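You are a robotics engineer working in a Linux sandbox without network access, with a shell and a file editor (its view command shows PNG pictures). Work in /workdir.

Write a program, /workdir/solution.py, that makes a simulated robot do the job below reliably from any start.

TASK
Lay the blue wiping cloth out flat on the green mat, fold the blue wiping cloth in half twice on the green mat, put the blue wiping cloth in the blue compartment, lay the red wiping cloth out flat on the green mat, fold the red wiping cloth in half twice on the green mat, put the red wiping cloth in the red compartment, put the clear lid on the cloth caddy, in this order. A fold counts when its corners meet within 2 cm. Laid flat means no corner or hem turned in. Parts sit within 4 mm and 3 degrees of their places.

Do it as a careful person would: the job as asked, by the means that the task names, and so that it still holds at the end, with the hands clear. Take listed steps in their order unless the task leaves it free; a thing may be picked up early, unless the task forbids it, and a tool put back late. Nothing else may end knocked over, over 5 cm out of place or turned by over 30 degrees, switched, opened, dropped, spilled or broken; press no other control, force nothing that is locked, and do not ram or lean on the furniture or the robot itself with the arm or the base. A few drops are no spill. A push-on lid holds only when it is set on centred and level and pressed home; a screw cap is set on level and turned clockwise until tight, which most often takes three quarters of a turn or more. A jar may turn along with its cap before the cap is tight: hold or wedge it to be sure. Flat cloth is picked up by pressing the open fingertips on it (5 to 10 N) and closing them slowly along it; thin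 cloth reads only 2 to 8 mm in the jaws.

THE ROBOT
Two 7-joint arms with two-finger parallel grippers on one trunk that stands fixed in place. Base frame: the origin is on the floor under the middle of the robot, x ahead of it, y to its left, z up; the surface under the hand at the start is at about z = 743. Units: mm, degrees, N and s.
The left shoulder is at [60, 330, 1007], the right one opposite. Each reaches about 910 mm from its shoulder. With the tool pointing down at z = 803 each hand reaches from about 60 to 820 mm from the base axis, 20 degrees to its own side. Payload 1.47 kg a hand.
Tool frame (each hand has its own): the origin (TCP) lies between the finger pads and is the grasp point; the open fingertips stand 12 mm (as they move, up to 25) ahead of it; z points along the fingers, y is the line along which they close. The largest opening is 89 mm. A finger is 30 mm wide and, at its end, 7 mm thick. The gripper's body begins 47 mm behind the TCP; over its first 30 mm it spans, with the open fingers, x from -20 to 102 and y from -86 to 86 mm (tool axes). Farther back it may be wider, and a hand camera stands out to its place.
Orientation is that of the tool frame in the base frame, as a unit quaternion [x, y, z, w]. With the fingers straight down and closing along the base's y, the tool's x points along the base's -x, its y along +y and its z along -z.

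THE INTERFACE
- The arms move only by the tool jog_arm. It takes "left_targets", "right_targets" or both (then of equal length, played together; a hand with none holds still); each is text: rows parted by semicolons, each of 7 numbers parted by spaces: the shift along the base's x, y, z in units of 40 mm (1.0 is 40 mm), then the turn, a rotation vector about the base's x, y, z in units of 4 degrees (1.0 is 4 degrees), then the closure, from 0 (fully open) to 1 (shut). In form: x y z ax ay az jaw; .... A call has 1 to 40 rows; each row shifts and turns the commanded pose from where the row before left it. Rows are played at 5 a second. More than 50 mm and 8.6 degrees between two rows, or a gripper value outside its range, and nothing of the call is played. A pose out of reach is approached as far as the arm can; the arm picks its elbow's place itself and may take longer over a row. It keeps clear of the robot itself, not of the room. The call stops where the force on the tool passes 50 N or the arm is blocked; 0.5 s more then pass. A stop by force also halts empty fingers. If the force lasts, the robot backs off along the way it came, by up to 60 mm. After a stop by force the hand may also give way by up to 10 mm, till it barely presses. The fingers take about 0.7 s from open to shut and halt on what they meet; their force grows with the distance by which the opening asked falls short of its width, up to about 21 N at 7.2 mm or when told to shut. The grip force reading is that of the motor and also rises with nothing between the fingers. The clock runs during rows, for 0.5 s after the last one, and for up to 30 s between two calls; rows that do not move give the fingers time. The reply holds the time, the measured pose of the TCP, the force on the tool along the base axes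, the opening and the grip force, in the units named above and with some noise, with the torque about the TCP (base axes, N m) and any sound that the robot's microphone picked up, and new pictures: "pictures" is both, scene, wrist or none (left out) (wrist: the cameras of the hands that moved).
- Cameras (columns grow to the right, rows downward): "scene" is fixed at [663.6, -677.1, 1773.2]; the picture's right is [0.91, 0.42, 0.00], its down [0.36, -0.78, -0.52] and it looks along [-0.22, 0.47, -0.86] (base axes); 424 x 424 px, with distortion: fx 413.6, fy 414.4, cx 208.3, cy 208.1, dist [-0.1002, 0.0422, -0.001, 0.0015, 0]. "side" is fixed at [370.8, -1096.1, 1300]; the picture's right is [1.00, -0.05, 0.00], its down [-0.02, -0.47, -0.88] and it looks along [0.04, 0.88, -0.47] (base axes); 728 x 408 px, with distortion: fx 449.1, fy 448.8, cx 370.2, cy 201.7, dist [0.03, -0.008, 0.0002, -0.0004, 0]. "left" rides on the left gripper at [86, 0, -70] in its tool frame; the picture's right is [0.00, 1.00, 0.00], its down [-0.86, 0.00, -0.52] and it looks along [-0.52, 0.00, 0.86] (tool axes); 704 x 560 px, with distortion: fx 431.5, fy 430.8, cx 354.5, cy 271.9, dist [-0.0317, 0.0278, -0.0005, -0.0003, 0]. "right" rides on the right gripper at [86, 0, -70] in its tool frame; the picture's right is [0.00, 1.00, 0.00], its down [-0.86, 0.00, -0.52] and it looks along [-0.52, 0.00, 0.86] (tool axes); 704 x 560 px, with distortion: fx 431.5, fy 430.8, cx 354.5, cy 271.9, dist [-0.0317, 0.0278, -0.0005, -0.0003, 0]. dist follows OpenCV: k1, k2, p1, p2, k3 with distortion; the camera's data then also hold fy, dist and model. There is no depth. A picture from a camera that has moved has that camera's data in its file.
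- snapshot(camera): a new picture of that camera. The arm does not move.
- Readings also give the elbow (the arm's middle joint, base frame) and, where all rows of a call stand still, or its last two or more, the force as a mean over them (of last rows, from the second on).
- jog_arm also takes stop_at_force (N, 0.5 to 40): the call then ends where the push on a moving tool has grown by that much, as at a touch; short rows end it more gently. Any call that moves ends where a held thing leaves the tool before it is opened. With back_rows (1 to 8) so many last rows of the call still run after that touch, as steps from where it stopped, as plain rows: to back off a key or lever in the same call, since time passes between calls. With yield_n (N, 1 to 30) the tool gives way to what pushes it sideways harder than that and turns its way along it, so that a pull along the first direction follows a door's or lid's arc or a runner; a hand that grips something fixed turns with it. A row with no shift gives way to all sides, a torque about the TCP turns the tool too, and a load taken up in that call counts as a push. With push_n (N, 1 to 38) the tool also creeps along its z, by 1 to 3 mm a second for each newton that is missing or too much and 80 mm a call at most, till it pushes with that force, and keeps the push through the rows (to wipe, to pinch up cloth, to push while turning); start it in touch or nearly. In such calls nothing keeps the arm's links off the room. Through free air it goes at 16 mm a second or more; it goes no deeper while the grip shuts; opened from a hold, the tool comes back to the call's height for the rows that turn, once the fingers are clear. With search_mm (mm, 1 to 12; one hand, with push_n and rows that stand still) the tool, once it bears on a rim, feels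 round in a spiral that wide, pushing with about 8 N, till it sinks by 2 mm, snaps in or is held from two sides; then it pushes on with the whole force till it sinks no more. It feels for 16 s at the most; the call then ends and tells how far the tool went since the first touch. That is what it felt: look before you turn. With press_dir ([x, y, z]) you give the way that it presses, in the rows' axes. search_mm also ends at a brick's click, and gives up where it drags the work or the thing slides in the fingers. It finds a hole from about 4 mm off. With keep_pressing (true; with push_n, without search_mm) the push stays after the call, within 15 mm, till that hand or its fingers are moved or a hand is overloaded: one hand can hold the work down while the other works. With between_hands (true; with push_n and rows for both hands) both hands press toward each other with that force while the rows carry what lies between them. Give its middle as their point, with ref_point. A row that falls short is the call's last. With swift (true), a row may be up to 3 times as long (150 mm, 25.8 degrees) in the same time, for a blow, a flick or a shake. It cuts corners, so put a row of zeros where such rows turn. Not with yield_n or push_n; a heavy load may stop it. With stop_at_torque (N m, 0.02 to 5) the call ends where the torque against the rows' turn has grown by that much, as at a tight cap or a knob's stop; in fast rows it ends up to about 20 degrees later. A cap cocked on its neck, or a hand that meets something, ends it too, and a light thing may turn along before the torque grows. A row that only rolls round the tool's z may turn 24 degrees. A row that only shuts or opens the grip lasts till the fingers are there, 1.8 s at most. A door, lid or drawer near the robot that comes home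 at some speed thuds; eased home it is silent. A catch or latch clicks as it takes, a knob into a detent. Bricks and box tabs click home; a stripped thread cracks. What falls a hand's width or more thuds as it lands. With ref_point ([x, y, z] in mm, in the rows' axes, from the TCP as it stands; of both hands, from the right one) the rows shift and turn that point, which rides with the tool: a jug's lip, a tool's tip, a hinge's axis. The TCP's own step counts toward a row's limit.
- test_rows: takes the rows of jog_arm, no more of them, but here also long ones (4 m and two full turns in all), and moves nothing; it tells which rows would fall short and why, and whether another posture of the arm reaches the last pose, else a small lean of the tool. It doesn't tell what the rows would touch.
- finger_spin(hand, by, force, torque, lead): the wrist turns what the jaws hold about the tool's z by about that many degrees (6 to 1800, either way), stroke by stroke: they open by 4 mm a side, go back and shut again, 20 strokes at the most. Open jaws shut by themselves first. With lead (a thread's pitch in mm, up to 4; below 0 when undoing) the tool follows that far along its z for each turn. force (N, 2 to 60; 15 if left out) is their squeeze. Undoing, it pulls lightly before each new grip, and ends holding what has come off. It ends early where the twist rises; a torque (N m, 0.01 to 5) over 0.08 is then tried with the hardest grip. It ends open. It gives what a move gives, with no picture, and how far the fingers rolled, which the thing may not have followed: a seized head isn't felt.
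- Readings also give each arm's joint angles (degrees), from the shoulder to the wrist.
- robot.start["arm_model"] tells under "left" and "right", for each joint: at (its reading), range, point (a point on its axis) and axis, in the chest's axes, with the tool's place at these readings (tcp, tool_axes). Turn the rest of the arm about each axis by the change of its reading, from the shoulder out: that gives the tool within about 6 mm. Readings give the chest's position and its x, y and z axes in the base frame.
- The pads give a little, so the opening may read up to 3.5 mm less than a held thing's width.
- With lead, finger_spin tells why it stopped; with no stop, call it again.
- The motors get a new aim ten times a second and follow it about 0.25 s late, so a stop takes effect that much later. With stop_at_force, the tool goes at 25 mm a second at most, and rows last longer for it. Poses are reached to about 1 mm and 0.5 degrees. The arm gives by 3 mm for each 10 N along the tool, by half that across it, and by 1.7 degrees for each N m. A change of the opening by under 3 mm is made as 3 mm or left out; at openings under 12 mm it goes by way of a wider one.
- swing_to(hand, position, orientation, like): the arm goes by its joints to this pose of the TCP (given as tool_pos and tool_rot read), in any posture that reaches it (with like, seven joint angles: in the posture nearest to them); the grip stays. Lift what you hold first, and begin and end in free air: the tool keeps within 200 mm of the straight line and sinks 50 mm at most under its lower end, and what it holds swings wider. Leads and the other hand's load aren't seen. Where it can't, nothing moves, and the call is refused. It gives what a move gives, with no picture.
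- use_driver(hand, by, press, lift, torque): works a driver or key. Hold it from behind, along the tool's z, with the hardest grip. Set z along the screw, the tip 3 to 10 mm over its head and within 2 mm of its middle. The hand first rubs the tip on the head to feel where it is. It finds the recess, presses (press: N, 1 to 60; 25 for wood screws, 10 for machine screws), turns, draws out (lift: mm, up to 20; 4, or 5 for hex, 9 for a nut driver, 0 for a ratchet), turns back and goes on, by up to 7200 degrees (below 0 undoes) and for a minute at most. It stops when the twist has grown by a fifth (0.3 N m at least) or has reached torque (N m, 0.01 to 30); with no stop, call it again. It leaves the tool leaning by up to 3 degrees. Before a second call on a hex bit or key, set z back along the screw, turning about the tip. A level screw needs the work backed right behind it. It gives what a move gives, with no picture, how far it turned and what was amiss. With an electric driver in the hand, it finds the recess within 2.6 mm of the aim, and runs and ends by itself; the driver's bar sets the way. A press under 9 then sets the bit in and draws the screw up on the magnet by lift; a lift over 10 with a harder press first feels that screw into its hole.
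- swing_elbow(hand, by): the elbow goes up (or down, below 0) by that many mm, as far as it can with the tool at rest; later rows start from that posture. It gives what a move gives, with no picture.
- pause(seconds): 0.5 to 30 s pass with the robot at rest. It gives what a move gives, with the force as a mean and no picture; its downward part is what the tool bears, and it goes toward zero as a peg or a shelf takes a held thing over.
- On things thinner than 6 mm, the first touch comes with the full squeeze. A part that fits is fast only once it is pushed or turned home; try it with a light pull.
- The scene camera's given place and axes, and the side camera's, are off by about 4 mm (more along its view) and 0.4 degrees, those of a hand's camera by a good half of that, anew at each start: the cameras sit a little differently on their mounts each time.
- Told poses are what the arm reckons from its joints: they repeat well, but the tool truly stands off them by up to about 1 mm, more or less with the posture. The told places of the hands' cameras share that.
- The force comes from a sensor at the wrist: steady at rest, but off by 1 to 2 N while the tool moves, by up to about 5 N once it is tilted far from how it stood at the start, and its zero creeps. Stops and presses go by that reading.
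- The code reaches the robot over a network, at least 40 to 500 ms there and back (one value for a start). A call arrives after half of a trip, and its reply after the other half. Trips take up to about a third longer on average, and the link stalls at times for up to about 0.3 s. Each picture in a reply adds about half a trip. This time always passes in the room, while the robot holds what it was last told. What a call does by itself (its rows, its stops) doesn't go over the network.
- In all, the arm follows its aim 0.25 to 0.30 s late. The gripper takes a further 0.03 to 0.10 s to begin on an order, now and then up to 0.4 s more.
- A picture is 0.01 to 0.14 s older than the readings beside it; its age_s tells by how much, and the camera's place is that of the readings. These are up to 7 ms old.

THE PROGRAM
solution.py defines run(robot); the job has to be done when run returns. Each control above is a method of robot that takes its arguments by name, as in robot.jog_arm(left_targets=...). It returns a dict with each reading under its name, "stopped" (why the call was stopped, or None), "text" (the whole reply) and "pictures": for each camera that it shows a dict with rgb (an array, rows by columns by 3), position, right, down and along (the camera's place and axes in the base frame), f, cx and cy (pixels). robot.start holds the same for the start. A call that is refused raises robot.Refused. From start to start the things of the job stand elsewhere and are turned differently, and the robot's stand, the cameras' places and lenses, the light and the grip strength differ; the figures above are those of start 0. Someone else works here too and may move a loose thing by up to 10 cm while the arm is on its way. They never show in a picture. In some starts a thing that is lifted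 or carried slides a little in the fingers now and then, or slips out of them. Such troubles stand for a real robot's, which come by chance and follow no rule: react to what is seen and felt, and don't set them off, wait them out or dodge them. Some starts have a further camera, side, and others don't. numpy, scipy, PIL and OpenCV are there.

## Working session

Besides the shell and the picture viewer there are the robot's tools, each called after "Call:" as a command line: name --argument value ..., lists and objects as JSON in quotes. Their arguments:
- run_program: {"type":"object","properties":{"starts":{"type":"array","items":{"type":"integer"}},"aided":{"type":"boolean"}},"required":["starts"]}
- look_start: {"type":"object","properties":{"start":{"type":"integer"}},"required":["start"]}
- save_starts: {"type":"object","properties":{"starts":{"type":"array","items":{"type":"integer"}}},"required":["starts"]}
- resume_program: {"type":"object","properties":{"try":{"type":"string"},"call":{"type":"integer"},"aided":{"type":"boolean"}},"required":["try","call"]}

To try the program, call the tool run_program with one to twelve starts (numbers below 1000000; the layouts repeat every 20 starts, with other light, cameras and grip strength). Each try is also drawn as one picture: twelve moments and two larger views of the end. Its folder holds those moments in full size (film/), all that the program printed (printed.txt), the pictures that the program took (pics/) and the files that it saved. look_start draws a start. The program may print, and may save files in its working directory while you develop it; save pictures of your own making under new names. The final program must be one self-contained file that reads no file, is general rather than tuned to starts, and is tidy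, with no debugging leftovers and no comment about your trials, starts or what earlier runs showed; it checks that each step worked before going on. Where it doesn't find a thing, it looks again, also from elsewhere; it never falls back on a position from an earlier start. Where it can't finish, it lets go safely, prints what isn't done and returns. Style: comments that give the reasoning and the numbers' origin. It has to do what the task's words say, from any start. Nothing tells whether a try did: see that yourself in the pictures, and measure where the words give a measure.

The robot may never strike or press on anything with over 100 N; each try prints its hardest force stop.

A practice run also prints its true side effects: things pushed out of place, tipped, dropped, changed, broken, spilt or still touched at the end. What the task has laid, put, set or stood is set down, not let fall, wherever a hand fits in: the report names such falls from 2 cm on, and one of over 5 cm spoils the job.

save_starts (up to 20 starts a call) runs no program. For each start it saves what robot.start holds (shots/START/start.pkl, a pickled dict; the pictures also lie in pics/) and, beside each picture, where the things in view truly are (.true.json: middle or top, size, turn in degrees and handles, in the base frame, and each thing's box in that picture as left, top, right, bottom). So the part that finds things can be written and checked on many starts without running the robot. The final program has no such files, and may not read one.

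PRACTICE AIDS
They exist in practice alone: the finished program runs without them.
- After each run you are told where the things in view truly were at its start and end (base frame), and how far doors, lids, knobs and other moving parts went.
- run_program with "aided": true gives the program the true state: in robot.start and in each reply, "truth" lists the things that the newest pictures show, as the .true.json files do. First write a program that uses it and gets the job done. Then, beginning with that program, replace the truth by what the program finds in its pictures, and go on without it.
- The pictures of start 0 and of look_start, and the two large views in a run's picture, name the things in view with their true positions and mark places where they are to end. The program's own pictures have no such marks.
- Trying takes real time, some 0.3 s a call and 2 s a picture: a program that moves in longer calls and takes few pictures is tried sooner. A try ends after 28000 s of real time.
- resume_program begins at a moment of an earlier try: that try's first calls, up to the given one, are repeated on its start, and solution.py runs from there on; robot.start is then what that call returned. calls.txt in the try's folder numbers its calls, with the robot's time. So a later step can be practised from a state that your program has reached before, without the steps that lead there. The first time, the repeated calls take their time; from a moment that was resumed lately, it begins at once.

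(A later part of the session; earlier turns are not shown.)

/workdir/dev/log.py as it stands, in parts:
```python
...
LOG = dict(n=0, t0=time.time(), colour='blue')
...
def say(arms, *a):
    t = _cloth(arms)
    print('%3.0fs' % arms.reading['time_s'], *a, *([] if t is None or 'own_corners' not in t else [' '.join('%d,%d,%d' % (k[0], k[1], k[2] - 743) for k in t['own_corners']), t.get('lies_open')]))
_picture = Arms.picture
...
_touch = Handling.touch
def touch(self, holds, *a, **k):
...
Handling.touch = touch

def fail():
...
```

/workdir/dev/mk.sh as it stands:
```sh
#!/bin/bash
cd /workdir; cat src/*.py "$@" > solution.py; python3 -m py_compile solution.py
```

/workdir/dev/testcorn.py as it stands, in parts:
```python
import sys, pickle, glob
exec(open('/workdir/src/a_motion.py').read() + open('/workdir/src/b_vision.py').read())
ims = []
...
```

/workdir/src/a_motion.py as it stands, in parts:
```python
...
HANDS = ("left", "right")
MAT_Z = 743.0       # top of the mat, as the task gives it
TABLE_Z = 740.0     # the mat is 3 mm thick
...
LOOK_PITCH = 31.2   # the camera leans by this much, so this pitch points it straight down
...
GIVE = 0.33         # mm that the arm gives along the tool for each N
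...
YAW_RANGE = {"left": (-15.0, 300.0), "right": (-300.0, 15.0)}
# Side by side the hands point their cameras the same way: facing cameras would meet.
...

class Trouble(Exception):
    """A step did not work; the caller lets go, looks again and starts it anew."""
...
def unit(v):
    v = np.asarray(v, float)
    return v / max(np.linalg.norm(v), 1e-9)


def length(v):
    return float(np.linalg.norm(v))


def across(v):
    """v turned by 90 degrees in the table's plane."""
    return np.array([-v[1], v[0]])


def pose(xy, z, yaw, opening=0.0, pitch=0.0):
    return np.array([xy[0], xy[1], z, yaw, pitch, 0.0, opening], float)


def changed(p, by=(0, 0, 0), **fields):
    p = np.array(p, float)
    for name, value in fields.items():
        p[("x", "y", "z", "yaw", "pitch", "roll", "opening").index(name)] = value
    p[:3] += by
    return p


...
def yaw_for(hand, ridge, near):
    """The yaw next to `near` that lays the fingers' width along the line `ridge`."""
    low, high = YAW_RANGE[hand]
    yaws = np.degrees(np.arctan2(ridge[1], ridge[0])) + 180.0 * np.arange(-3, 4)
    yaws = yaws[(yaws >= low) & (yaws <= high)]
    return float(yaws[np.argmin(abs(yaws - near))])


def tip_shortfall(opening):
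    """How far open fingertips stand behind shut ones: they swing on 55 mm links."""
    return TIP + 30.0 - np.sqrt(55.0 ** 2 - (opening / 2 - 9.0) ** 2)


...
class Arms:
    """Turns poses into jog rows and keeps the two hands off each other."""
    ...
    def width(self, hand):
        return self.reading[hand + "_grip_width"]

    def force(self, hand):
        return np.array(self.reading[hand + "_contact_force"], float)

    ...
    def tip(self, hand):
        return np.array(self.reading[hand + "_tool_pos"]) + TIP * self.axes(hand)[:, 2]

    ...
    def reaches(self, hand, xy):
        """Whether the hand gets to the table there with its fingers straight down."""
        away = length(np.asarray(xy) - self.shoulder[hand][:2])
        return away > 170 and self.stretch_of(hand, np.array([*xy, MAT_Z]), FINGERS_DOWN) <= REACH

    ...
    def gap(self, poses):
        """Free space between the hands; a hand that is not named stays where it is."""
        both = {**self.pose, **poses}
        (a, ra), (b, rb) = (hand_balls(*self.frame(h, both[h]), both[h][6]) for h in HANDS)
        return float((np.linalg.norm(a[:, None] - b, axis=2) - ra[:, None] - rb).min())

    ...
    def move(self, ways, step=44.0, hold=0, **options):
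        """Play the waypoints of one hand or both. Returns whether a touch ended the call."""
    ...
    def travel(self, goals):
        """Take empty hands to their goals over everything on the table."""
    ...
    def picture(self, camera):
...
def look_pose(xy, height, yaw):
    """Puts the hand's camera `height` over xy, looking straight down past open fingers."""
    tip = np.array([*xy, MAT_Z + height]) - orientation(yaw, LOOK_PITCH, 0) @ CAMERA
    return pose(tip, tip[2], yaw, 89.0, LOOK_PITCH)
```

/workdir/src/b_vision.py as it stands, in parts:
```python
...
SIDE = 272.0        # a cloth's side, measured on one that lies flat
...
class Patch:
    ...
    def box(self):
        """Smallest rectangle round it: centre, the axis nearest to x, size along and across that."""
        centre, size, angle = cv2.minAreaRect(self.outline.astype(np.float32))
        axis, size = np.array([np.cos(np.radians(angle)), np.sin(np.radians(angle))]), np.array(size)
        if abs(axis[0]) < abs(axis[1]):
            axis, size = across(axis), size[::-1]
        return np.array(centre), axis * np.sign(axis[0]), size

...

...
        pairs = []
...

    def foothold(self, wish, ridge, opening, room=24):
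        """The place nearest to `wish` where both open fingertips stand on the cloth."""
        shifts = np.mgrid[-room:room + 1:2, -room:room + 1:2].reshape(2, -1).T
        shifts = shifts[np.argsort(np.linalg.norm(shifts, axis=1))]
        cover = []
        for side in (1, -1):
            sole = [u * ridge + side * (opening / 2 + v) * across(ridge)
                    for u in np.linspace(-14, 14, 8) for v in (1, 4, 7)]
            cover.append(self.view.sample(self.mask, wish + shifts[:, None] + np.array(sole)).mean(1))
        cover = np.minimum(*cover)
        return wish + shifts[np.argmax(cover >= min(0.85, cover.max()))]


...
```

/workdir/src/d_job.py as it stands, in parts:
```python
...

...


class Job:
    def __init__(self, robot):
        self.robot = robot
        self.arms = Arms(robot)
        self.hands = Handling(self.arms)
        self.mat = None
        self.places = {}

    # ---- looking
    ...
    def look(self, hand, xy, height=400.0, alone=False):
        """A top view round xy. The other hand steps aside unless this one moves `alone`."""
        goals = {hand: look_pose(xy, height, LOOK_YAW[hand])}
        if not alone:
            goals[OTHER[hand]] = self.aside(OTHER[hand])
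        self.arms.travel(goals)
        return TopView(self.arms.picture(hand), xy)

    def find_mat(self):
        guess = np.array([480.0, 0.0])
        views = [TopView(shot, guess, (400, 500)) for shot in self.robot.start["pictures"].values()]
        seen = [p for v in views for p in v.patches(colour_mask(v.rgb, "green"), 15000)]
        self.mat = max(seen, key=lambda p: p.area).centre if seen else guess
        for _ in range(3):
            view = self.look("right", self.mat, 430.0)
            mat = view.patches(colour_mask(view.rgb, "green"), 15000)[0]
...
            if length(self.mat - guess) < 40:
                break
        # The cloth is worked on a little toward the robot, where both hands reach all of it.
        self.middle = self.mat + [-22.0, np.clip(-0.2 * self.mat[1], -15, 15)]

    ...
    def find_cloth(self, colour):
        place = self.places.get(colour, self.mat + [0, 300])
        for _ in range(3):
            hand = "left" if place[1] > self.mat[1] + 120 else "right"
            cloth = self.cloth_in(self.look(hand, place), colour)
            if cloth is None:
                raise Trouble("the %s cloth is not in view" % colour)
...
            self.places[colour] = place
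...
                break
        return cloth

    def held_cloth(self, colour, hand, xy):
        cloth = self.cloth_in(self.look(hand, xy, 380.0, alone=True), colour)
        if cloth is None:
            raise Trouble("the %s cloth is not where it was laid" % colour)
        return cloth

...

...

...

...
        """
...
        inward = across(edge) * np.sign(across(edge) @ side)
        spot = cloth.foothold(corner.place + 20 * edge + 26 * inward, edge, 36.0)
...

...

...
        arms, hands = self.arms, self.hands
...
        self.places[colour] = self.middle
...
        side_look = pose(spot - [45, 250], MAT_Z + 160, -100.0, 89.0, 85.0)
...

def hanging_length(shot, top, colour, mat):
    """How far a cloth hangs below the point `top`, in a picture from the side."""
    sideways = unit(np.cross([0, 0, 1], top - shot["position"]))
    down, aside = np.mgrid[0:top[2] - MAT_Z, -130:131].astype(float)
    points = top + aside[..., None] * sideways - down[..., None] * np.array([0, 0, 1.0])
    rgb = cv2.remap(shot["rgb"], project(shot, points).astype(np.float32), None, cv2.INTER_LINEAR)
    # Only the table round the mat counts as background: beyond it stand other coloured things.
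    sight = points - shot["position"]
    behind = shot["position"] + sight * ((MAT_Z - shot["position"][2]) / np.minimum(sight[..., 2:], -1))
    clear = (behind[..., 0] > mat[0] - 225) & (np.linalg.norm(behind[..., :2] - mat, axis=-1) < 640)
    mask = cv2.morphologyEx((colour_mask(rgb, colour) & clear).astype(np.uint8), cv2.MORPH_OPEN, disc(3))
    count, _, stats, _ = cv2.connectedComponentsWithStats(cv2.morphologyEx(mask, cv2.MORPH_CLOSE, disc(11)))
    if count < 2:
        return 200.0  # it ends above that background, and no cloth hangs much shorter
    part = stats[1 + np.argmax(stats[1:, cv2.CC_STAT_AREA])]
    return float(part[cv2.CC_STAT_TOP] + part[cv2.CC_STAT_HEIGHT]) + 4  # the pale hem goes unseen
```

```bash
cd /workdir
python3 - <<'EOF'
s = open('src/a_motion.py').read()
s = s.replace('PAIR_YAW = {"left": 270.0, "right": -90.0}', 'PAIR_YAW = {"left": 90.0, "right": -270.0}')
open('src/a_motion.py', 'w').write(s)
EOF
cat > src/c_cloth.py <<'EOF'


# ---------------------------------------------------------------- handling cloth

HELD = 1.0          # shut jaws read 0, a pinch of cloth 1.5 or more
DROP = SIDE - 44    # a cloth hangs this far from pinches 26 mm inside its edge: they gather 18
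OTHER = {"left": "right", "right": "left"}
OUTWARD = {"left": 1.0, "right": -1.0}


def yaw_along(hand, way):
    """The yaw that puts the camera on the side `way`, or the nearest that the wrist allows."""
    low, high = YAW_RANGE[hand]
    middle = (low + high) / 2
    yaw = np.degrees(np.arctan2(-way[1], -way[0]))
    return float(np.clip(middle + (yaw - middle + 180) % 360 - 180, low, high))


def ramp(drop, doubt):
    """Travel and height of a hand that lays down a cloth that hangs by drop +- doubt.

    Hanging cloth is stiff like a rod, and its hem tucks under if it is stood on it. So the
    way falls by only 1 in 4 while the hem may be touching down, and then follows the arc
    of a falling rod, widened by a fifth to keep the hem dragging.
    """
    rod, angles = drop - doubt, np.radians([14, 30, 45, 60, 73])
    run = 4 * (drop + doubt - rod * np.cos(angles[0]))
    arc = [(run + 1.2 * rod * (np.sin(a) - np.sin(angles[0])), max(rod * np.cos(a), 30)) for a in angles]
    return [(0, drop + doubt), *arc, (run + 1.2 * rod * (1 - np.sin(angles[0])), 30)]


class Handling:
    """What the hands can do with a cloth: pinch, hang, stretch, lay down, let go, smooth."""

    def __init__(self, arms):
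        self.arms = arms

    def touch(self, holds, opening, press, floor):
        """Set the fingertips down (hand -> place, yaw); returns the poses that push with `press`."""
        arms = self.arms
        arms.travel({h: pose(xy, floor + 14, yaw, opening) for h, (xy, yaw) in holds.items()})
        zero = {h: arms.force(h)[2] for h in holds}
        # Fingertips on cloth stand 2 mm over what it lies on.
        z = floor + 2 - tip_shortfall(opening) - GIVE * press
        down = {h: changed(arms.pose[h], z=z) for h in holds}
        for _ in range(5):
            arms.move(down, 8.0, hold=1)
            push = {h: arms.force(h)[2] - zero[h] for h in holds}
            down = {h: changed(down[h], (0, 0, GIVE * (push[h] - press) - 0.7 * (push[h] < 1))) for h in holds}
            if all(1 <= f <= press + 6 for f in push.values()):
                return down
        raise Trouble("the fingertips do not come to rest on the cloth")

    def pinch(self, holds, opening=36.0, press=4.0, floor=MAT_Z):
        """Press the open fingertips on the cloth, close them along it, and lift a little.

        A narrow, light pinch takes the top layer alone; a wide, firm one takes all layers.
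        """
        ways = {}
        for h, p in self.touch(holds, opening, press, floor).items():
            # Openings under 12 mm go by way of a wider one, so the steps end at 13. The
            # slight turns keep the rows at their pace, and z follows the fingers' swing.
            widths = [*np.linspace(opening, 13, int(opening / 9)), 0, 0, 0]
            way = [changed(p, (0, 0, tip_shortfall(opening) - tip_shortfall(w)), opening=w,
                           yaw=p[3] + 0.6 * (k % 2)) for k, w in enumerate(widths, 1)]
            ways[h] = way + [changed(way[-1], (0, 0, up)) for up in (8, 20)]
        self.arms.move(ways)
        self.check_holds(holds)

    def check_holds(self, hands):
        for h in hands:
            if self.arms.width(h) < HELD:
                raise Trouble("the %s hand holds no cloth" % h)

    def let_go(self, hands, opening=40.0):
        """Open where the hands are; rise slowly until the fingers are off the cloth."""
        self.arms.move({h: [changed(self.arms.pose[h], (0, 0, up), opening=opening)
                            for up in (1, 2, 10, 90)] for h in hands})

    def carry_pair(self, middle, z, slack):
        """Lift a cloth by both hands to hang along y, never farther apart than they are now."""
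        arms = self.arms
        left, right = arms.pose["left"], arms.pose["right"]
        here, span = (left + right)[:2] / 2, (left - right)[:2]
        turn, half = np.arctan2(span[0], span[1]), max(length(span) - slack, 182.0) / 2
        ways = {h: [] for h in HANDS}
        for part, rise in ((0.3, 0.55), (0.65, 0.9), (1.0, 1.0)):
            line = np.array([np.sin(turn * (1 - part)), np.cos(turn * (1 - part))])
            for h in HANDS:
                p = arms.pose[h]
                ways[h].append(pose(here + part * (middle - here) + OUTWARD[h] * half * line,
                                    p[2] + rise * (z - p[2]), p[3] + part * (PAIR_YAW[h] - p[3])))
        arms.move(ways, 44.0, hold=1)
        self.check_holds(HANDS)

    def stretch(self):
        """Part the hands until the cloth is taut; returns how far apart they are then."""
        arms = self.arms
        arms.move({h: changed(arms.pose[h], (0, 80 * OUTWARD[h], 0)) for h in HANDS}, 4.0, stop_at_force=2.5)
        self.check_holds(HANDS)
        # The stop comes 0.25 s late, which is about 5 mm for each hand.
        arms.move({h: changed(arms.pose[h], (0, -5 * OUTWARD[h], 0)) for h in HANDS})
        return length((arms.pose["left"] - arms.pose["right"])[:2])

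    def lay(self, hands, way, points, land=2.0, step=28.0):
        """Draw a hanging cloth down along `way` by a ramp of (travel, height) points."""
        arms, way = self.arms, np.asarray(way, float)
        # Going back while landing leaves slack, so that the held part is not pulled under.
        end = points[-1][0]
        points = [*points, (end - 4, 22), (end - 8, 15), (end - 12, land + 6), (end - 12, land)]
        arms.move({h: [changed(arms.pose[h], (*(u * way), 0), z=MAT_Z + z) for u, z in points]
                   for h in hands}, step)
        self.check_holds(hands)

    def smooth(self, strokes):
        """Stroke the cloth outward with shut fingertips (hand -> place, yaw, stroke)."""
        down = self.touch({h: (xy, yaw) for h, (xy, yaw, _) in strokes.items()}, 0.0, 3.0, MAT_Z)
        self.arms.move({h: [p] + [changed(p, (*strokes[h][2], up)) for up in (0, 8)]
                        for h, p in down.items()}, 8.0)
EOF
python3 - <<'EOF'
s = open('src/d_job.py').read()
i = s.index('    def hang(self'); j = s.index('def hanging_length')
s = s[:i] + '''    def floor(self, xy):
        return MAT_Z if (abs(xy - self.mat) < self.mat_size / 2 + 15).all() else TABLE_Z

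    def corner_hold(self, hand, cloth, corner, edge):
        """Place and yaw for a pinch at a corner, its ridge along the edge that leaves by `edge`.

        26 mm in from that edge, the outer fingertip just stands on the hem. As in a pair
        of hands, the left hand has its camera over the edge, the right one away from it.
        """
        side = corner.ahead + corner.behind
        inward = across(edge) * np.sign(across(edge) @ side)
        spot = cloth.foothold(corner.place + 20 * edge + 26 * inward, edge, 36.0)
        return spot, yaw_along(hand, OUTWARD[hand] * edge)

    def next_hold(self, hand, cloth):
        """The best corner for this hand while the other one holds on, or None."""
        arms, options = self.arms, []
        held = arms.pose[OTHER[hand]][:2]
        for corner in cloth.corners():
            toward = unit(held - corner.place)
            for edge in (corner.ahead, corner.behind):
                spot, yaw = self.corner_hold(hand, cloth, corner, edge)
                # A corner that lies in line with the hands is the one that was just let go.
                fresh = self.released is None or length(spot - self.released) > 70
                if (fresh and length(spot - held) > 180 and arms.reaches(hand, spot)
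                        and arms.gap({hand: pose(spot, MAT_Z, yaw, 36.0)}) > 8):
                    options.append((corner.doubt - edge @ toward + abs(yaw - PAIR_YAW[hand]) / 90, spot, yaw))
        return min(options, key=lambda o: o[0])[1:] if options else None

    def trail(self, colour, cloth):
        """Lift a heap by its best corner in the left hand and draw it out long over the mat."""
        arms, hands = self.arms, self.hands
        corners = [c for c in cloth.corners() if arms.reaches("left", c.place + 33 * c.inward)]
        corner = min(corners, key=lambda c: c.doubt)
        edge = max((corner.ahead, corner.behind), key=lambda e: abs(e[1]))
        spot = self.corner_hold("left", cloth, corner, edge)[0]
        hands.pinch({"left": (spot, yaw_for("left", edge, 90.0))}, floor=self.floor(spot))
        self.places[colour] = self.middle
        held, spot = arms.pose["left"], self.mat + [0, 40]
        side_look = pose(spot - [45, 250], MAT_Z + 160, -100.0, 89.0, 85.0)
        arms.move({"left": [changed(held, z=MAT_Z + 200), pose(spot, MAT_Z + 375, PAIR_YAW["left"])],
                   "right": [changed(side_look, pitch=50.0), side_look]}, hold=1)
        hands.check_holds(["left"])
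        drop = hanging_length(arms.picture("right"), arms.tip("left"), colour, self.mat)
        way, lane = ramp(drop, 18), self.mat + [-90, -160]
        arms.move({"left": pose(lane, MAT_Z + way[0][1], PAIR_YAW["left"]),
                   "right": pose(lane - [0, 330], MAT_Z + 240, -120.0, 89.0, LOOK_PITCH)}, hold=2)
        hands.lay(["left"], (0, 1), way, land=8.0, step=34.0)
        return self.held_cloth(colour, "right", arms.pose["left"][:2] - [0, 250])

    def unfurl(self, colour, cloth):
        """Open a heap until a whole edge lies free.

        The hands stretch the cloth and lay it down sideways. What trails last is one of its
        own corners, and by turns one hand takes that while the other keeps its hold.
        """
        arms, hands = self.arms, self.hands
        cloth, self.released = self.trail(colour, cloth), None
        for hand, way in (("right", 1), ("left", -1)) * 3:
            hold = self.next_hold(hand, cloth)
            if hold is None:
                break
            hands.pinch({hand: hold}, floor=self.floor(hold[0]))
            points = ramp(DROP - 22, 26)
            hands.carry_pair(self.middle + [(120 - points[-1][0]) * way, 0], MAT_Z + points[0][1], 6.0)
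            span = hands.stretch()
            print("span %.0f" % span)
            hands.lay(HANDS, (way, 0), points, step=34.0)
            free = OTHER[hand]
            self.released = arms.pose[free][:2]
            hands.let_go([free])
            cloth = self.held_cloth(colour, free, self.middle + [-20 * way, 40 * OUTWARD[free]])
            if cloth.free_edges():
                break
        hands.let_go([h for h in HANDS if arms.pose[h][6] == 0])
        return cloth


''' + s[j:]
s = s.replace("look_pose(xy, height, 90.0 * OUTWARD[hand])", "look_pose(xy, height, LOOK_YAW[hand])")
s = s.replace("class Job:", 'LOOK_YAW = {"left": 90.0, "right": -150.0}\n\n\nclass Job:')
s = s.replace("guess, self.mat = self.mat, mat.box()[0]", "guess, (self.mat, _, self.mat_size) = self.mat, mat.box()")
s = s.replace("            if cloth.whole and centred:", "            if cloth.whole and centred or off < 30:")
s = s.replace("centred, place = length(cloth.centre - place) < 130, cloth.centre", "off, place = length(cloth.centre - place), cloth.centre\n            centred = off < 150")
open('src/d_job.py', 'w').write(s)
s = open('src/b_vision.py').read()
s = s.replace('''    def foothold(self''', '''    def free_edges(self):
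        """Pairs of own corners with a straight edge of full length between them, best first."""
        corners = [c for c in self.corners() if c.doubt < 6.5]
        pairs = []
        for a, b in zip(corners, corners[1:] + corners[:1]):
            line = b.place - a.place
            if abs(length(line) - SIDE) < 20:
                between = self.stretch(a.index, a.index + (b.index - a.index) % len(self.outline))
                bow = abs((between - a.place) @ across(unit(line))).max()
                if bow < 16:
                    pairs.append((a.doubt + b.doubt + bow / 4, a, b))
        return [pair[1:] for pair in sorted(pairs, key=lambda pair: pair[0])]

    def foothold(self''')
open('src/b_vision.py', 'w').write(s)
s = open('dev/log.py').read()
s = s.replace("""    _touch(self, holds, *a, **k); LOG['F'] = [(float(self.arms.force(h)[2]), round(float(self.arms.tip(h)[2]), 1)) for h in holds]""", """    r = _touch(self, holds, *a, **k); LOG['F'] = [(float(self.arms.force(h)[2]), round(float(self.arms.tip(h)[2]), 1)) for h in holds]; return r""")
s = s.replace("""[np.array(t['own_corners'], int).tolist(), t.get('lies_open')]))""", """[' '.join('%d,%d,%d' % (k[0], k[1], k[2] - 743) for k in t['own_corners']), t.get('lies_open')]))""")
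s += '''
def fail():
    print(''.join(traceback.format_exc().splitlines(True)[-4:]), end='')
'''
open('dev/log.py', 'w').write(s)
EOF
cat > dev/t1.py <<'EOF'

def run(robot):
    job = Job(robot)
    try:
        job.find_mat()
        job.unfurl('blue', job.find_cloth('blue'))
    except Exception:
        fail()
    print('real %.0f' % (time.time() - LOG['t0']))
EOF
dev/mk.sh dev/log.py dev/t1.py
```

```text
(no output)
```

Call:
run_program --starts '[1,2]' --aided true

```text
start 1: the program ran to its end; ended at 32 s after 15 calls; force stops 0; side effects: none; picture: runs/014_start1/film.png
truly, at the start (base frame, mm): blue wiping cloth middle [406.0, 331.0, 759.0], its own corners [[426.0, 430.0, 741.0], [394.0, 341.0, 741.0], [334.0, 267.0, 741.0], [490.0, 344.0, 743.0]], 27% lying open; green mat top [489.0, 45.0, 743.0], turned -90.0 degrees; blue compartment top [393.0, -260.0, 744.0], turned -90.0 degrees; red wiping cloth middle [675.0, 355.0, 761.0], its own corners [[596.0, 407.0, 753.0], [653.0, 348.0, 742.0], [639.0, 307.0, 741.0], [724.0, 436.0, 741.0]], 23% lying open; red compartment top [574.0, -260.0, 744.0], turned -90.0 degrees; clear lid middle [556.0, -461.0, 758.0], turned -90.0 degrees; cloth caddy middle [484.0, -260.0, 765.0], turned -90.0 degrees
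truly, at the end (base frame, mm): blue wiping cloth middle [365.0, 223.0, 756.0], its own corners [[413.0, 181.0, 744.0], [344.0, 94.0, 747.0], [447.0, 231.0, 747.0], [436.0, 319.0, 743.0]], 31% lying open; green mat top [489.0, 45.0, 743.0], turned -90.0 degrees; blue compartment top [393.0, -260.0, 744.0], turned -90.0 degrees; red wiping cloth middle [675.0, 355.0, 761.0], its own corners [[596.0, 407.0, 753.0], [653.0, 348.0, 742.0], [639.0, 307.0, 741.0], [724.0, 436.0, 741.0]], 23% lying open; red compartment top [574.0, -260.0, 744.0], turned -90.0 degrees; clear lid middle [556.0, -461.0, 758.0], turned -90.0 degrees; cloth caddy middle [484.0, -260.0, 765.0], turned -90.0 degrees
  5s pic 1 right 426,430,-2 394,341,-2 334,267,-2 490,344,0 0.27
  8s pic 2 left 426,430,-2 394,341,-2 334,267,-2 490,344,0 0.27
     pinch l [461, 321] y85 w2.8 F [(7.1, 742.5)]
 18s pic 3 right 514,76,176 448,98,91 542,29,191 511,116,359 0.16
 30s pic 4 right 413,177,1 344,94,4 451,224,2 425,324,2 0.29
real 170

start 2: the program ran to its end; ended at 86 s after 37 calls; force stops 0; side effects: wiper blue is still touched; picture: runs/014_start2/film.png
truly, at the start (base frame, mm): blue wiping cloth middle [317.0, 279.0, 758.0], its own corners [[283.0, 380.0, 743.0], [291.0, 293.0, 741.0], [276.0, 185.0, 744.0], [418.0, 328.0, 742.0]], 30% lying open; green mat top [439.0, 45.0, 743.0], turned -90.0 degrees; blue compartment top [343.0, -260.0, 744.0], turned -90.0 degrees; red wiping cloth middle [605.0, 362.0, 760.0], its own corners [[525.0, 429.0, 749.0], [582.0, 366.0, 741.0], [586.0, 322.0, 747.0], [673.0, 443.0, 741.0]], 28% lying open; red compartment top [524.0, -260.0, 744.0], turned -90.0 degrees; clear lid middle [533.0, -492.0, 758.0], turned -95.0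 degrees; cloth caddy middle [434.0, -260.0, 765.0], turned -90.0 degrees
truly, at the end (base frame, mm): blue wiping cloth middle [347.0, 59.0, 754.0], its own corners [[464.0, 12.0, 749.0], [363.0, -91.0, 744.0], [395.0, 104.0, 769.0], [317.0, 236.0, 742.0]], 43% lying open; green mat top [439.0, 45.0, 743.0], turned -90.0 degrees; blue compartment top [343.0, -260.0, 744.0], turned -90.0 degrees; red wiping cloth middle [605.0, 362.0, 760.0], its own corners [[525.0, 429.0, 749.0], [582.0, 366.0, 741.0], [586.0, 322.0, 747.0], [673.0, 443.0, 741.0]], 28% lying open; red compartment top [524.0, -260.0, 744.0], turned -90.0 degrees; clear lid middle [533.0, -492.0, 758.0], turned -95.0 degrees; cloth caddy middle [434.0, -260.0, 765.0], turned -90.0 degrees
  4s pic 1 right 283,380,0 291,293,-2 276,185,1 418,328,-1 0.3
  8s pic 2 left 283,380,0 291,293,-2 276,185,1 418,328,-1 0.3
     pinch l [398, 302] y95 w2.7 F [(4.8, 741.5)]
 18s pic 3 right 481,117,143 413,49,67 428,78,175 447,116,364 0.16
 31s pic 4 right 355,258,-1 325,93,3 352,262,7 360,373,-1 0.41
     pinch r [304, 104] y-300 w2.3 F [(3.1, 745.7)]
span 307
 56s pic 5 left 437,41,8 551,-140,0 465,22,1 529,205,1 0.33
     pinch l [562, 108] y75 w3.1 F [(4.6, 746.2)]
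span 246
 78s pic 6 right 480,24,1 343,-97,1 396,99,2 317,236,-1 0.47
     pinch r [449, 24] y-234 w2.7 F [(2.9, 744.6)]
    ~~~~~~~~~^^^^^^^^^^^^^^^^^^^^
  File "solution.py", line 199, in move
    raise Trouble("the hands would touch each other")
<run_path>.Trouble: the hands would touch each other
real 556
```

```bash
cd /workdir; cat > dev/tops.py <<'EOF'
import sys, pickle, glob
for d in sys.argv[1:]:
    fs = sorted(glob.glob('/workdir/runs/%s/k_*.pkl' % d))
    for f in fs[1:]:
        if pickle.load(open(f, 'rb'))[0]['along'][2] < -0.8: print(f)
EOF
python3 dev/show.py 5 280 $(python3 dev/tops.py 014_start1 014_start2)
```

```text
(no output)
```

View /workdir/t.png

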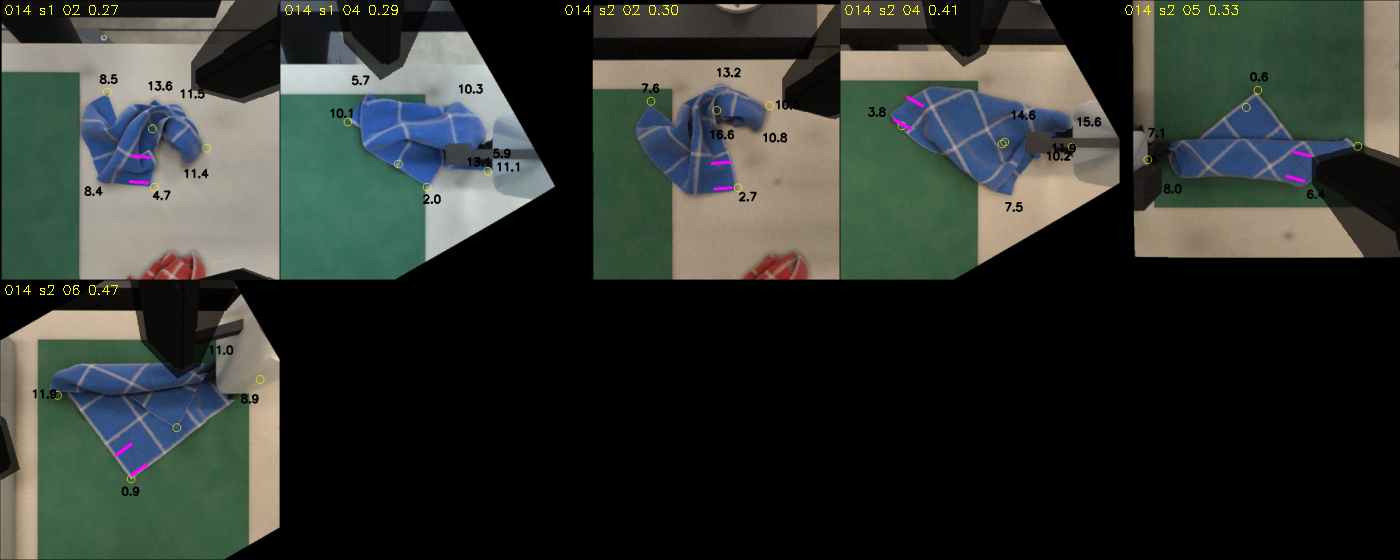

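```bash
cd /workdir; python3 - <<'EOF'
s = open('src/c_cloth.py').read()
i = s.index('    def carry_pair'); j = s.index('    def lay(')
s = s[:i] + '''    def stretch(self):
        """Part the hands until the cloth is taut; returns how far apart they may stay."""
        arms = self.arms
        line = unit((arms.pose["left"] - arms.pose["right"])[:2])
        arms.move({h: changed(arms.pose[h], (*(90 * OUTWARD[h] * line), 30)) for h in HANDS},
                  4.8, stop_at_force=2.5)
        self.check_holds(HANDS)
        # The stop comes 0.25 s late, which is about 5 mm for each hand.
        return length((arms.pose["left"] - arms.pose["right"])[:2]) - 10

    def carry_pair(self, middle, z, span):
        """Lift a cloth by both hands, `span` apart, to hang along y."""
        arms = self.arms
        left, right = arms.pose["left"][:2], arms.pose["right"][:2]
        here, turn = (left + right) / 2, np.arctan2(*(left - right))
        ways = {h: [] for h in HANDS}
        for part, rise in ((0.0, 0.08), (0.25, 0.5), (0.5, 0.75), (0.75, 0.92), (1.0, 1.0)):
            line = np.array([np.sin(turn * (1 - part)), np.cos(turn * (1 - part))])
            for h in HANDS:
                p = arms.pose[h]
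                ways[h].append(pose(here + part * (middle - here) + OUTWARD[h] * span / 2 * line,
                                    p[2] + rise * (z - p[2]), p[3] + part * (PAIR_YAW[h] - p[3])))
        arms.move(ways, 46.0, hold=1)
        self.check_holds(HANDS)

''' + s[j:]
open('src/c_cloth.py', 'w').write(s)
s = open('src/d_job.py').read()
s = s.replace('''                if (fresh and length(spot - held) > 180 and arms.reaches(hand, spot)
                        and arms.gap({hand: pose(spot, MAT_Z, yaw, 36.0)}) > 8):
''', '''                if fresh and arms.reaches(hand, spot) and all(
                        arms.gap({hand: pose(spot, MAT_Z + up, yaw, 36.0)}) > 8 for up in (0, 35, 70, 100)):
''')
s = s.replace('''            points = ramp(DROP - 22, 26)
            hands.carry_pair(self.middle + [(120 - points[-1][0]) * way, 0], MAT_Z + points[0][1], 6.0)
            span = hands.stretch()
            print("span %.0f" % span)
''', '''            span = hands.stretch()
            print("span %.0f" % span)
            # From the ends of an edge it hangs its full length, otherwise folded and less.
            points = ramp(DROP - 8, 20) if span < 250 else ramp(165, 28)
            hands.carry_pair(self.middle + [(120 - points[-1][0]) * way, 0], MAT_Z + points[0][1], span)
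''')
open('src/d_job.py', 'w').write(s)
s = open('dev/log.py').read()
s += '''
_init = Arms.__init__
def init(self, robot):
    class R:
        def __getattr__(_, name):
            f = getattr(robot, name)
            if name not in ('jog_arm', 'snapshot'): return f
            def g(**k):
                t = time.time(); r = f(**k)
                open('times.txt', 'a').write('%s %.1f sim %.1f real %.1f %s\\n' % (name, r['time_s'], r['time_s'] - self.reading['time_s'], time.time() - t, r['stopped'] or ''))
                return r
            return g
    _init(self, R())
Arms.__init__ = init
print('clock', time.strftime('%H:%M:%S'))
'''
open('dev/log.py', 'w').write(s)
EOF
cat > dev/t1.py <<'EOF'

def run(robot):
    job = Job(robot)
    try:
        job.find_mat()
        cloth = job.unfurl('blue', job.find_cloth('blue'))
        if not cloth.free_edges(): job.unfurl('blue', job.find_cloth('blue'))
    except Exception:
        fail()
    print('real %.0f' % (time.time() - LOG['t0']))
EOF
dev/mk.sh dev/log.py dev/t1.py
```

```text
(no output)
```

Call:
run_program --starts '[2]' --aided true

```text
start 2: the program ran to its end; ended at 5 s after 3 calls; force stops 0; side effects: none; picture: runs/015_start2/film.png
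truly, at the start (base frame, mm): blue wiping cloth middle [317.0, 279.0, 758.0], its own corners [[283.0, 380.0, 743.0], [291.0, 293.0, 741.0], [276.0, 185.0, 744.0], [418.0, 328.0, 742.0]], 30% lying open; green mat top [439.0, 45.0, 743.0], turned -90.0 degrees; blue compartment top [343.0, -260.0, 744.0], turned -90.0 degrees; red wiping cloth middle [605.0, 362.0, 760.0], its own corners [[525.0, 429.0, 749.0], [582.0, 366.0, 741.0], [586.0, 322.0, 747.0], [673.0, 443.0, 741.0]], 28% lying open; red compartment top [524.0, -260.0, 744.0], turned -90.0 degrees; clear lid middle [533.0, -492.0, 758.0], turned -95.0 degrees; cloth caddy middle [434.0, -260.0, 765.0], turned -90.0 degrees
truly, at the end (base frame, mm): blue wiping cloth middle [317.0, 279.0, 758.0], its own corners [[283.0, 380.0, 743.0], [291.0, 293.0, 741.0], [276.0, 185.0, 744.0], [418.0, 328.0, 742.0]], 30% lying open; green mat top [439.0, 45.0, 743.0], turned -90.0 degrees; blue compartment top [343.0, -260.0, 744.0], turned -90.0 degrees; red wiping cloth middle [605.0, 362.0, 760.0], its own corners [[525.0, 429.0, 749.0], [582.0, 366.0, 741.0], [586.0, 322.0, 747.0], [673.0, 443.0, 741.0]], 28% lying open; red compartment top [524.0, -260.0, 744.0], turned -90.0 degrees; clear lid middle [533.0, -492.0, 758.0], turned -95.0 degrees; cloth caddy middle [434.0, -260.0, 765.0], turned -90.0 degrees
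clock 00:39:17
  File "solution.py", line 803, in g
    open('times.txt', 'a').write('%s %.1f sim %.1f real %.1f %s\n' % (name, r['time_s'], r['time_s'] - self.reading['time_s'], time.time() - t, r['stopped'] or ''))
                                                                            ~^^^^^^^^^^
KeyError: 'time_s'
real 9
```

Call:
run_program --starts '[3]' --aided true

```text
start 3: the program ran to its end; ended at 5 s after 3 calls; force stops 0; side effects: none; picture: runs/016_start3/film.png
truly, at the start (base frame, mm): blue wiping cloth middle [280.0, 179.0, 758.0], its own corners [[286.0, 290.0, 741.0], [258.0, 182.0, 741.0], [214.0, 115.0, 741.0], [388.0, 184.0, 743.0]], 30% lying open; green mat top [439.0, -55.0, 743.0], turned -90.0 degrees; blue compartment top [343.0, -360.0, 744.0], turned -90.0 degrees; red wiping cloth middle [579.0, 225.0, 759.0], its own corners [[477.0, 246.0, 757.0], [551.0, 223.0, 741.0], [566.0, 167.0, 746.0], [604.0, 341.0, 741.0]], 32% lying open; red compartment top [524.0, -360.0, 744.0], turned -90.0 degrees; clear lid middle [418.0, -594.0, 758.0], turned -91.0 degrees; cloth caddy middle [434.0, -360.0, 765.0], turned -90.0 degrees
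truly, at the end (base frame, mm): blue wiping cloth middle [280.0, 179.0, 758.0], its own corners [[286.0, 290.0, 741.0], [258.0, 182.0, 741.0], [214.0, 115.0, 741.0], [388.0, 184.0, 743.0]], 30% lying open; green mat top [439.0, -55.0, 743.0], turned -90.0 degrees; blue compartment top [343.0, -360.0, 744.0], turned -90.0 degrees; red wiping cloth middle [579.0, 225.0, 759.0], its own corners [[477.0, 246.0, 757.0], [551.0, 223.0, 741.0], [566.0, 167.0, 746.0], [604.0, 341.0, 741.0]], 32% lying open; red compartment top [524.0, -360.0, 744.0], turned -90.0 degrees; clear lid middle [418.0, -594.0, 758.0], turned -91.0 degrees; cloth caddy middle [434.0, -360.0, 765.0], turned -90.0 degrees
clock 00:40:08
  File "solution.py", line 803, in g
    open('times.txt', 'a').write('%s %.1f sim %.1f real %.1f %s\n' % (name, r['time_s'], r['time_s'] - self.reading['time_s'], time.time() - t, r['stopped'] or ''))
                                                                            ~^^^^^^^^^^
KeyError: 'time_s'
real 6
```

```bash
cd /workdir; ls runs | tail -2; awk '{printf "%s/%s ", $4, $6}' runs/015*/times.txt; python3 dev/show.py 5 280 $(python3 dev/tops.py $(ls runs | tail -2))
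```

```text
015_start2
016_start3
2.8/2.9 2.2/2.6 Traceback (most recent call last):
  File "/workdir/dev/show.py", line 31, in <module>
    cv2.imwrite('/workdir/t.png', np.vstack([np.hstack(ims[i:i + cols]) for i in range(0, len(ims), cols)]))
                                  ~~~~~~~~~^^^^^^^^^^^^^^^^^^^^^^^^^^^^^^^^^^^^^^^^^^^^^^^^^^^^^^^^^^^^^^^^
    return _nx.concatenate(arrs, 0, dtype=dtype, casting=casting)
           ~~~~~~~~~~~~~~~^^^^^^^^^^^^^^^^^^^^^^^^^^^^^^^^^^^^^^^
ValueError: need at least one array to concatenate
```

View /workdir/t.png

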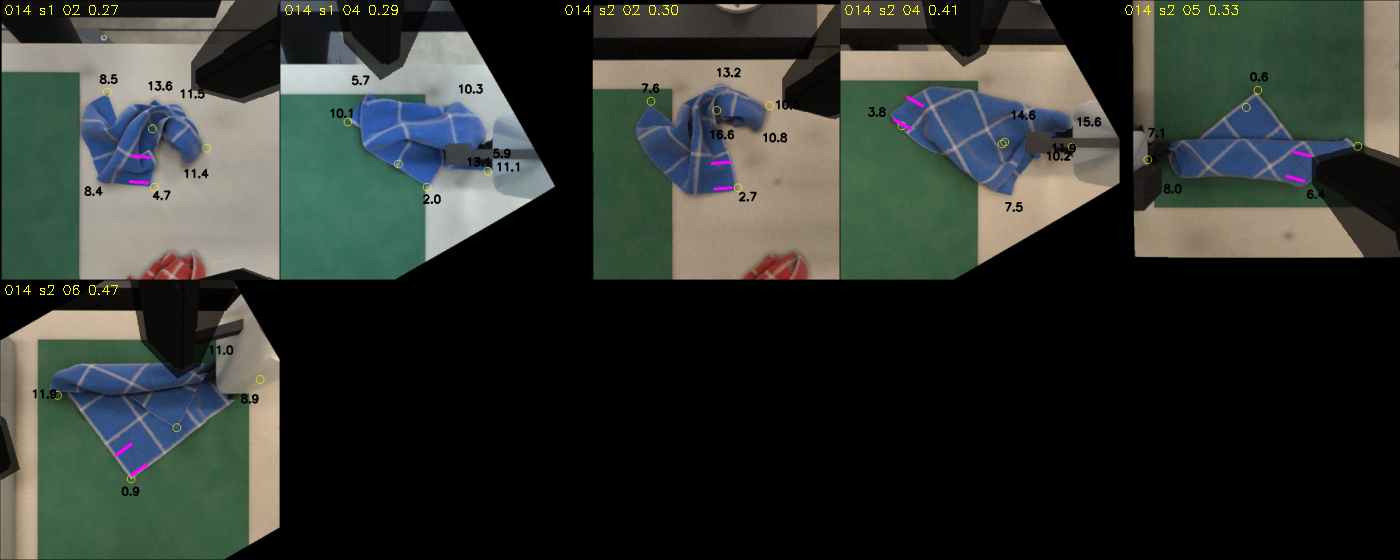

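```bash
cd /workdir; python3 - <<'EOF'
s = open('dev/log.py').read()
s = s.replace("if name not in ('jog_arm', 'snapshot'): return f", "if name != 'jog_arm': return f")
open('dev/log.py', 'w').write(s)
EOF
dev/mk.sh dev/log.py dev/t1.py
```

```text
(no output)
```

Call:
run_program --starts '[2,3]' --aided true

```text
start 2: the program ran to its end; ended at 75 s after 34 calls; force stops 0; side effects: none; picture: runs/017_start2/film.png
truly, at the start (base frame, mm): blue wiping cloth middle [317.0, 279.0, 758.0], its own corners [[283.0, 380.0, 743.0], [291.0, 293.0, 741.0], [276.0, 185.0, 744.0], [418.0, 328.0, 742.0]], 30% lying open; green mat top [439.0, 45.0, 743.0], turned -90.0 degrees; blue compartment top [343.0, -260.0, 744.0], turned -90.0 degrees; red wiping cloth middle [605.0, 362.0, 760.0], its own corners [[525.0, 429.0, 749.0], [582.0, 366.0, 741.0], [586.0, 322.0, 747.0], [673.0, 443.0, 741.0]], 28% lying open; red compartment top [524.0, -260.0, 744.0], turned -90.0 degrees; clear lid middle [533.0, -492.0, 758.0], turned -95.0 degrees; cloth caddy middle [434.0, -260.0, 765.0], turned -90.0 degrees
truly, at the end (base frame, mm): blue wiping cloth middle [379.0, 28.0, 746.0], its own corners [[278.0, 176.0, 744.0], [301.0, -73.0, 744.0], [491.0, -120.0, 744.0], [521.0, 152.0, 745.0]], 86% lying open; green mat top [439.0, 45.0, 743.0], turned -90.0 degrees; blue compartment top [343.0, -260.0, 744.0], turned -90.0 degrees; red wiping cloth middle [605.0, 362.0, 760.0], its own corners [[525.0, 429.0, 749.0], [582.0, 366.0, 741.0], [586.0, 322.0, 747.0], [673.0, 443.0, 741.0]], 28% lying open; red compartment top [524.0, -260.0, 744.0], turned -90.0 degrees; clear lid middle [533.0, -492.0, 758.0], turned -95.0 degrees; cloth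 caddy middle [434.0, -260.0, 765.0], turned -90.0 degrees
clock 00:41:10
  4s pic 1 right 283,380,0 291,293,-2 276,185,1 418,328,-1 0.3
  8s pic 2 left 283,380,0 291,293,-2 276,185,1 418,328,-1 0.3
     pinch l [398, 302] y95 w2.7 F [(3.0, 741.7)]
 18s pic 3 right 442,145,149 430,27,71 497,103,179 448,116,364 0.16
 30s pic 4 right 347,296,-1 314,117,2 393,292,-2 360,383,-1 0.38
     pinch r [302, 129] y-228 w2.7 F [(3.1, 745.3)]
span 298
 52s pic 5 left 340,34,9 539,-103,1 442,17,2 550,206,2 0.58
     pinch l [375, 35] y135 w2.3 F [(4.2, 744.6)]
span 215
 73s pic 6 right 297,166,1 301,-74,1 490,-120,1 521,152,2 0.82
real 348

start 3: the program ran to its end; ended at 81 s after 36 calls; force stops 0; side effects: none; picture: runs/017_start3/film.png
truly, at the start (base frame, mm): blue wiping cloth middle [280.0, 179.0, 758.0], its own corners [[286.0, 290.0, 741.0], [258.0, 182.0, 741.0], [214.0, 115.0, 741.0], [388.0, 184.0, 743.0]], 30% lying open; green mat top [439.0, -55.0, 743.0], turned -90.0 degrees; blue compartment top [343.0, -360.0, 744.0], turned -90.0 degrees; red wiping cloth middle [579.0, 225.0, 759.0], its own corners [[477.0, 246.0, 757.0], [551.0, 223.0, 741.0], [566.0, 167.0, 746.0], [604.0, 341.0, 741.0]], 32% lying open; red compartment top [524.0, -360.0, 744.0], turned -90.0 degrees; clear lid middle [418.0, -594.0, 758.0], turned -91.0 degrees; cloth caddy middle [434.0, -360.0, 765.0], turned -90.0 degrees
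truly, at the end (base frame, mm): blue wiping cloth middle [385.0, -46.0, 746.0], its own corners [[282.0, 91.0, 746.0], [256.0, -166.0, 745.0], [513.0, -184.0, 744.0], [519.0, 90.0, 744.0]], 87% lying open; green mat top [439.0, -55.0, 743.0], turned -90.0 degrees; blue compartment top [343.0, -360.0, 744.0], turned -90.0 degrees; red wiping cloth middle [579.0, 225.0, 759.0], its own corners [[477.0, 246.0, 757.0], [551.0, 223.0, 741.0], [566.0, 167.0, 746.0], [604.0, 341.0, 741.0]], 32% lying open; red compartment top [524.0, -360.0, 744.0], turned -90.0 degrees; clear lid middle [418.0, -594.0, 758.0], turned -91.0 degrees; cloth caddy middle [434.0, -360.0, 765.0], turned -90.0 degrees
clock 00:41:08
  5s pic 1 right 286,290,-2 258,182,-2 214,115,-2 388,184,0 0.3
  8s pic 2 left 286,290,-2 258,182,-2 214,115,-2 388,184,0 0.3
 10s pic 3 left 286,290,-2 258,182,-2 214,115,-2 388,184,0 0.3
     pinch l [358, 164] y76 w2.7 F [(4.5, 741.5)]
 21s pic 4 right 472,27,142 400,-40,74 457,8,194 450,18,362 0.16
 33s pic 5 right 377,139,-2 282,-45,4 360,170,-2 364,253,-2 0.46
     pinch r [297, -14] y-248 w3.2 F [(4.6, 744.9)]
span 311
 56s pic 6 left 387,-61,18 510,-218,1 484,-62,2 552,140,0 0.57
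     pinch l [417, -53] y152 w2.4 F [(2.4, 744.5)]
span 203
 78s pic 7 right 296,84,1 256,-166,2 512,-179,1 512,94,1 0.84
real 374
```

```bash
cd /workdir; awk '{printf "%s/%.0f ", $4, $6}' runs/017_start2/times.txt; python3 dev/show.py 5 280 $(python3 dev/tops.py $(ls runs | tail -2))
```

```text
2.8/3 1.4/2 3.4/4 2.4/4 1.3/5 2.6/9 4.1/21 2.9/12 5.9/23 3.3/14 3.7/16 1.2/8 2.5/14 2.9/15 2.9/17 4.8/28 1.7/9 1.7/9 3.0/15 1.3/8 2.4/14 1.4/9 3.1/18 4.7/25 1.6/9 1.9/8 1.7/8 2.0/7 
```

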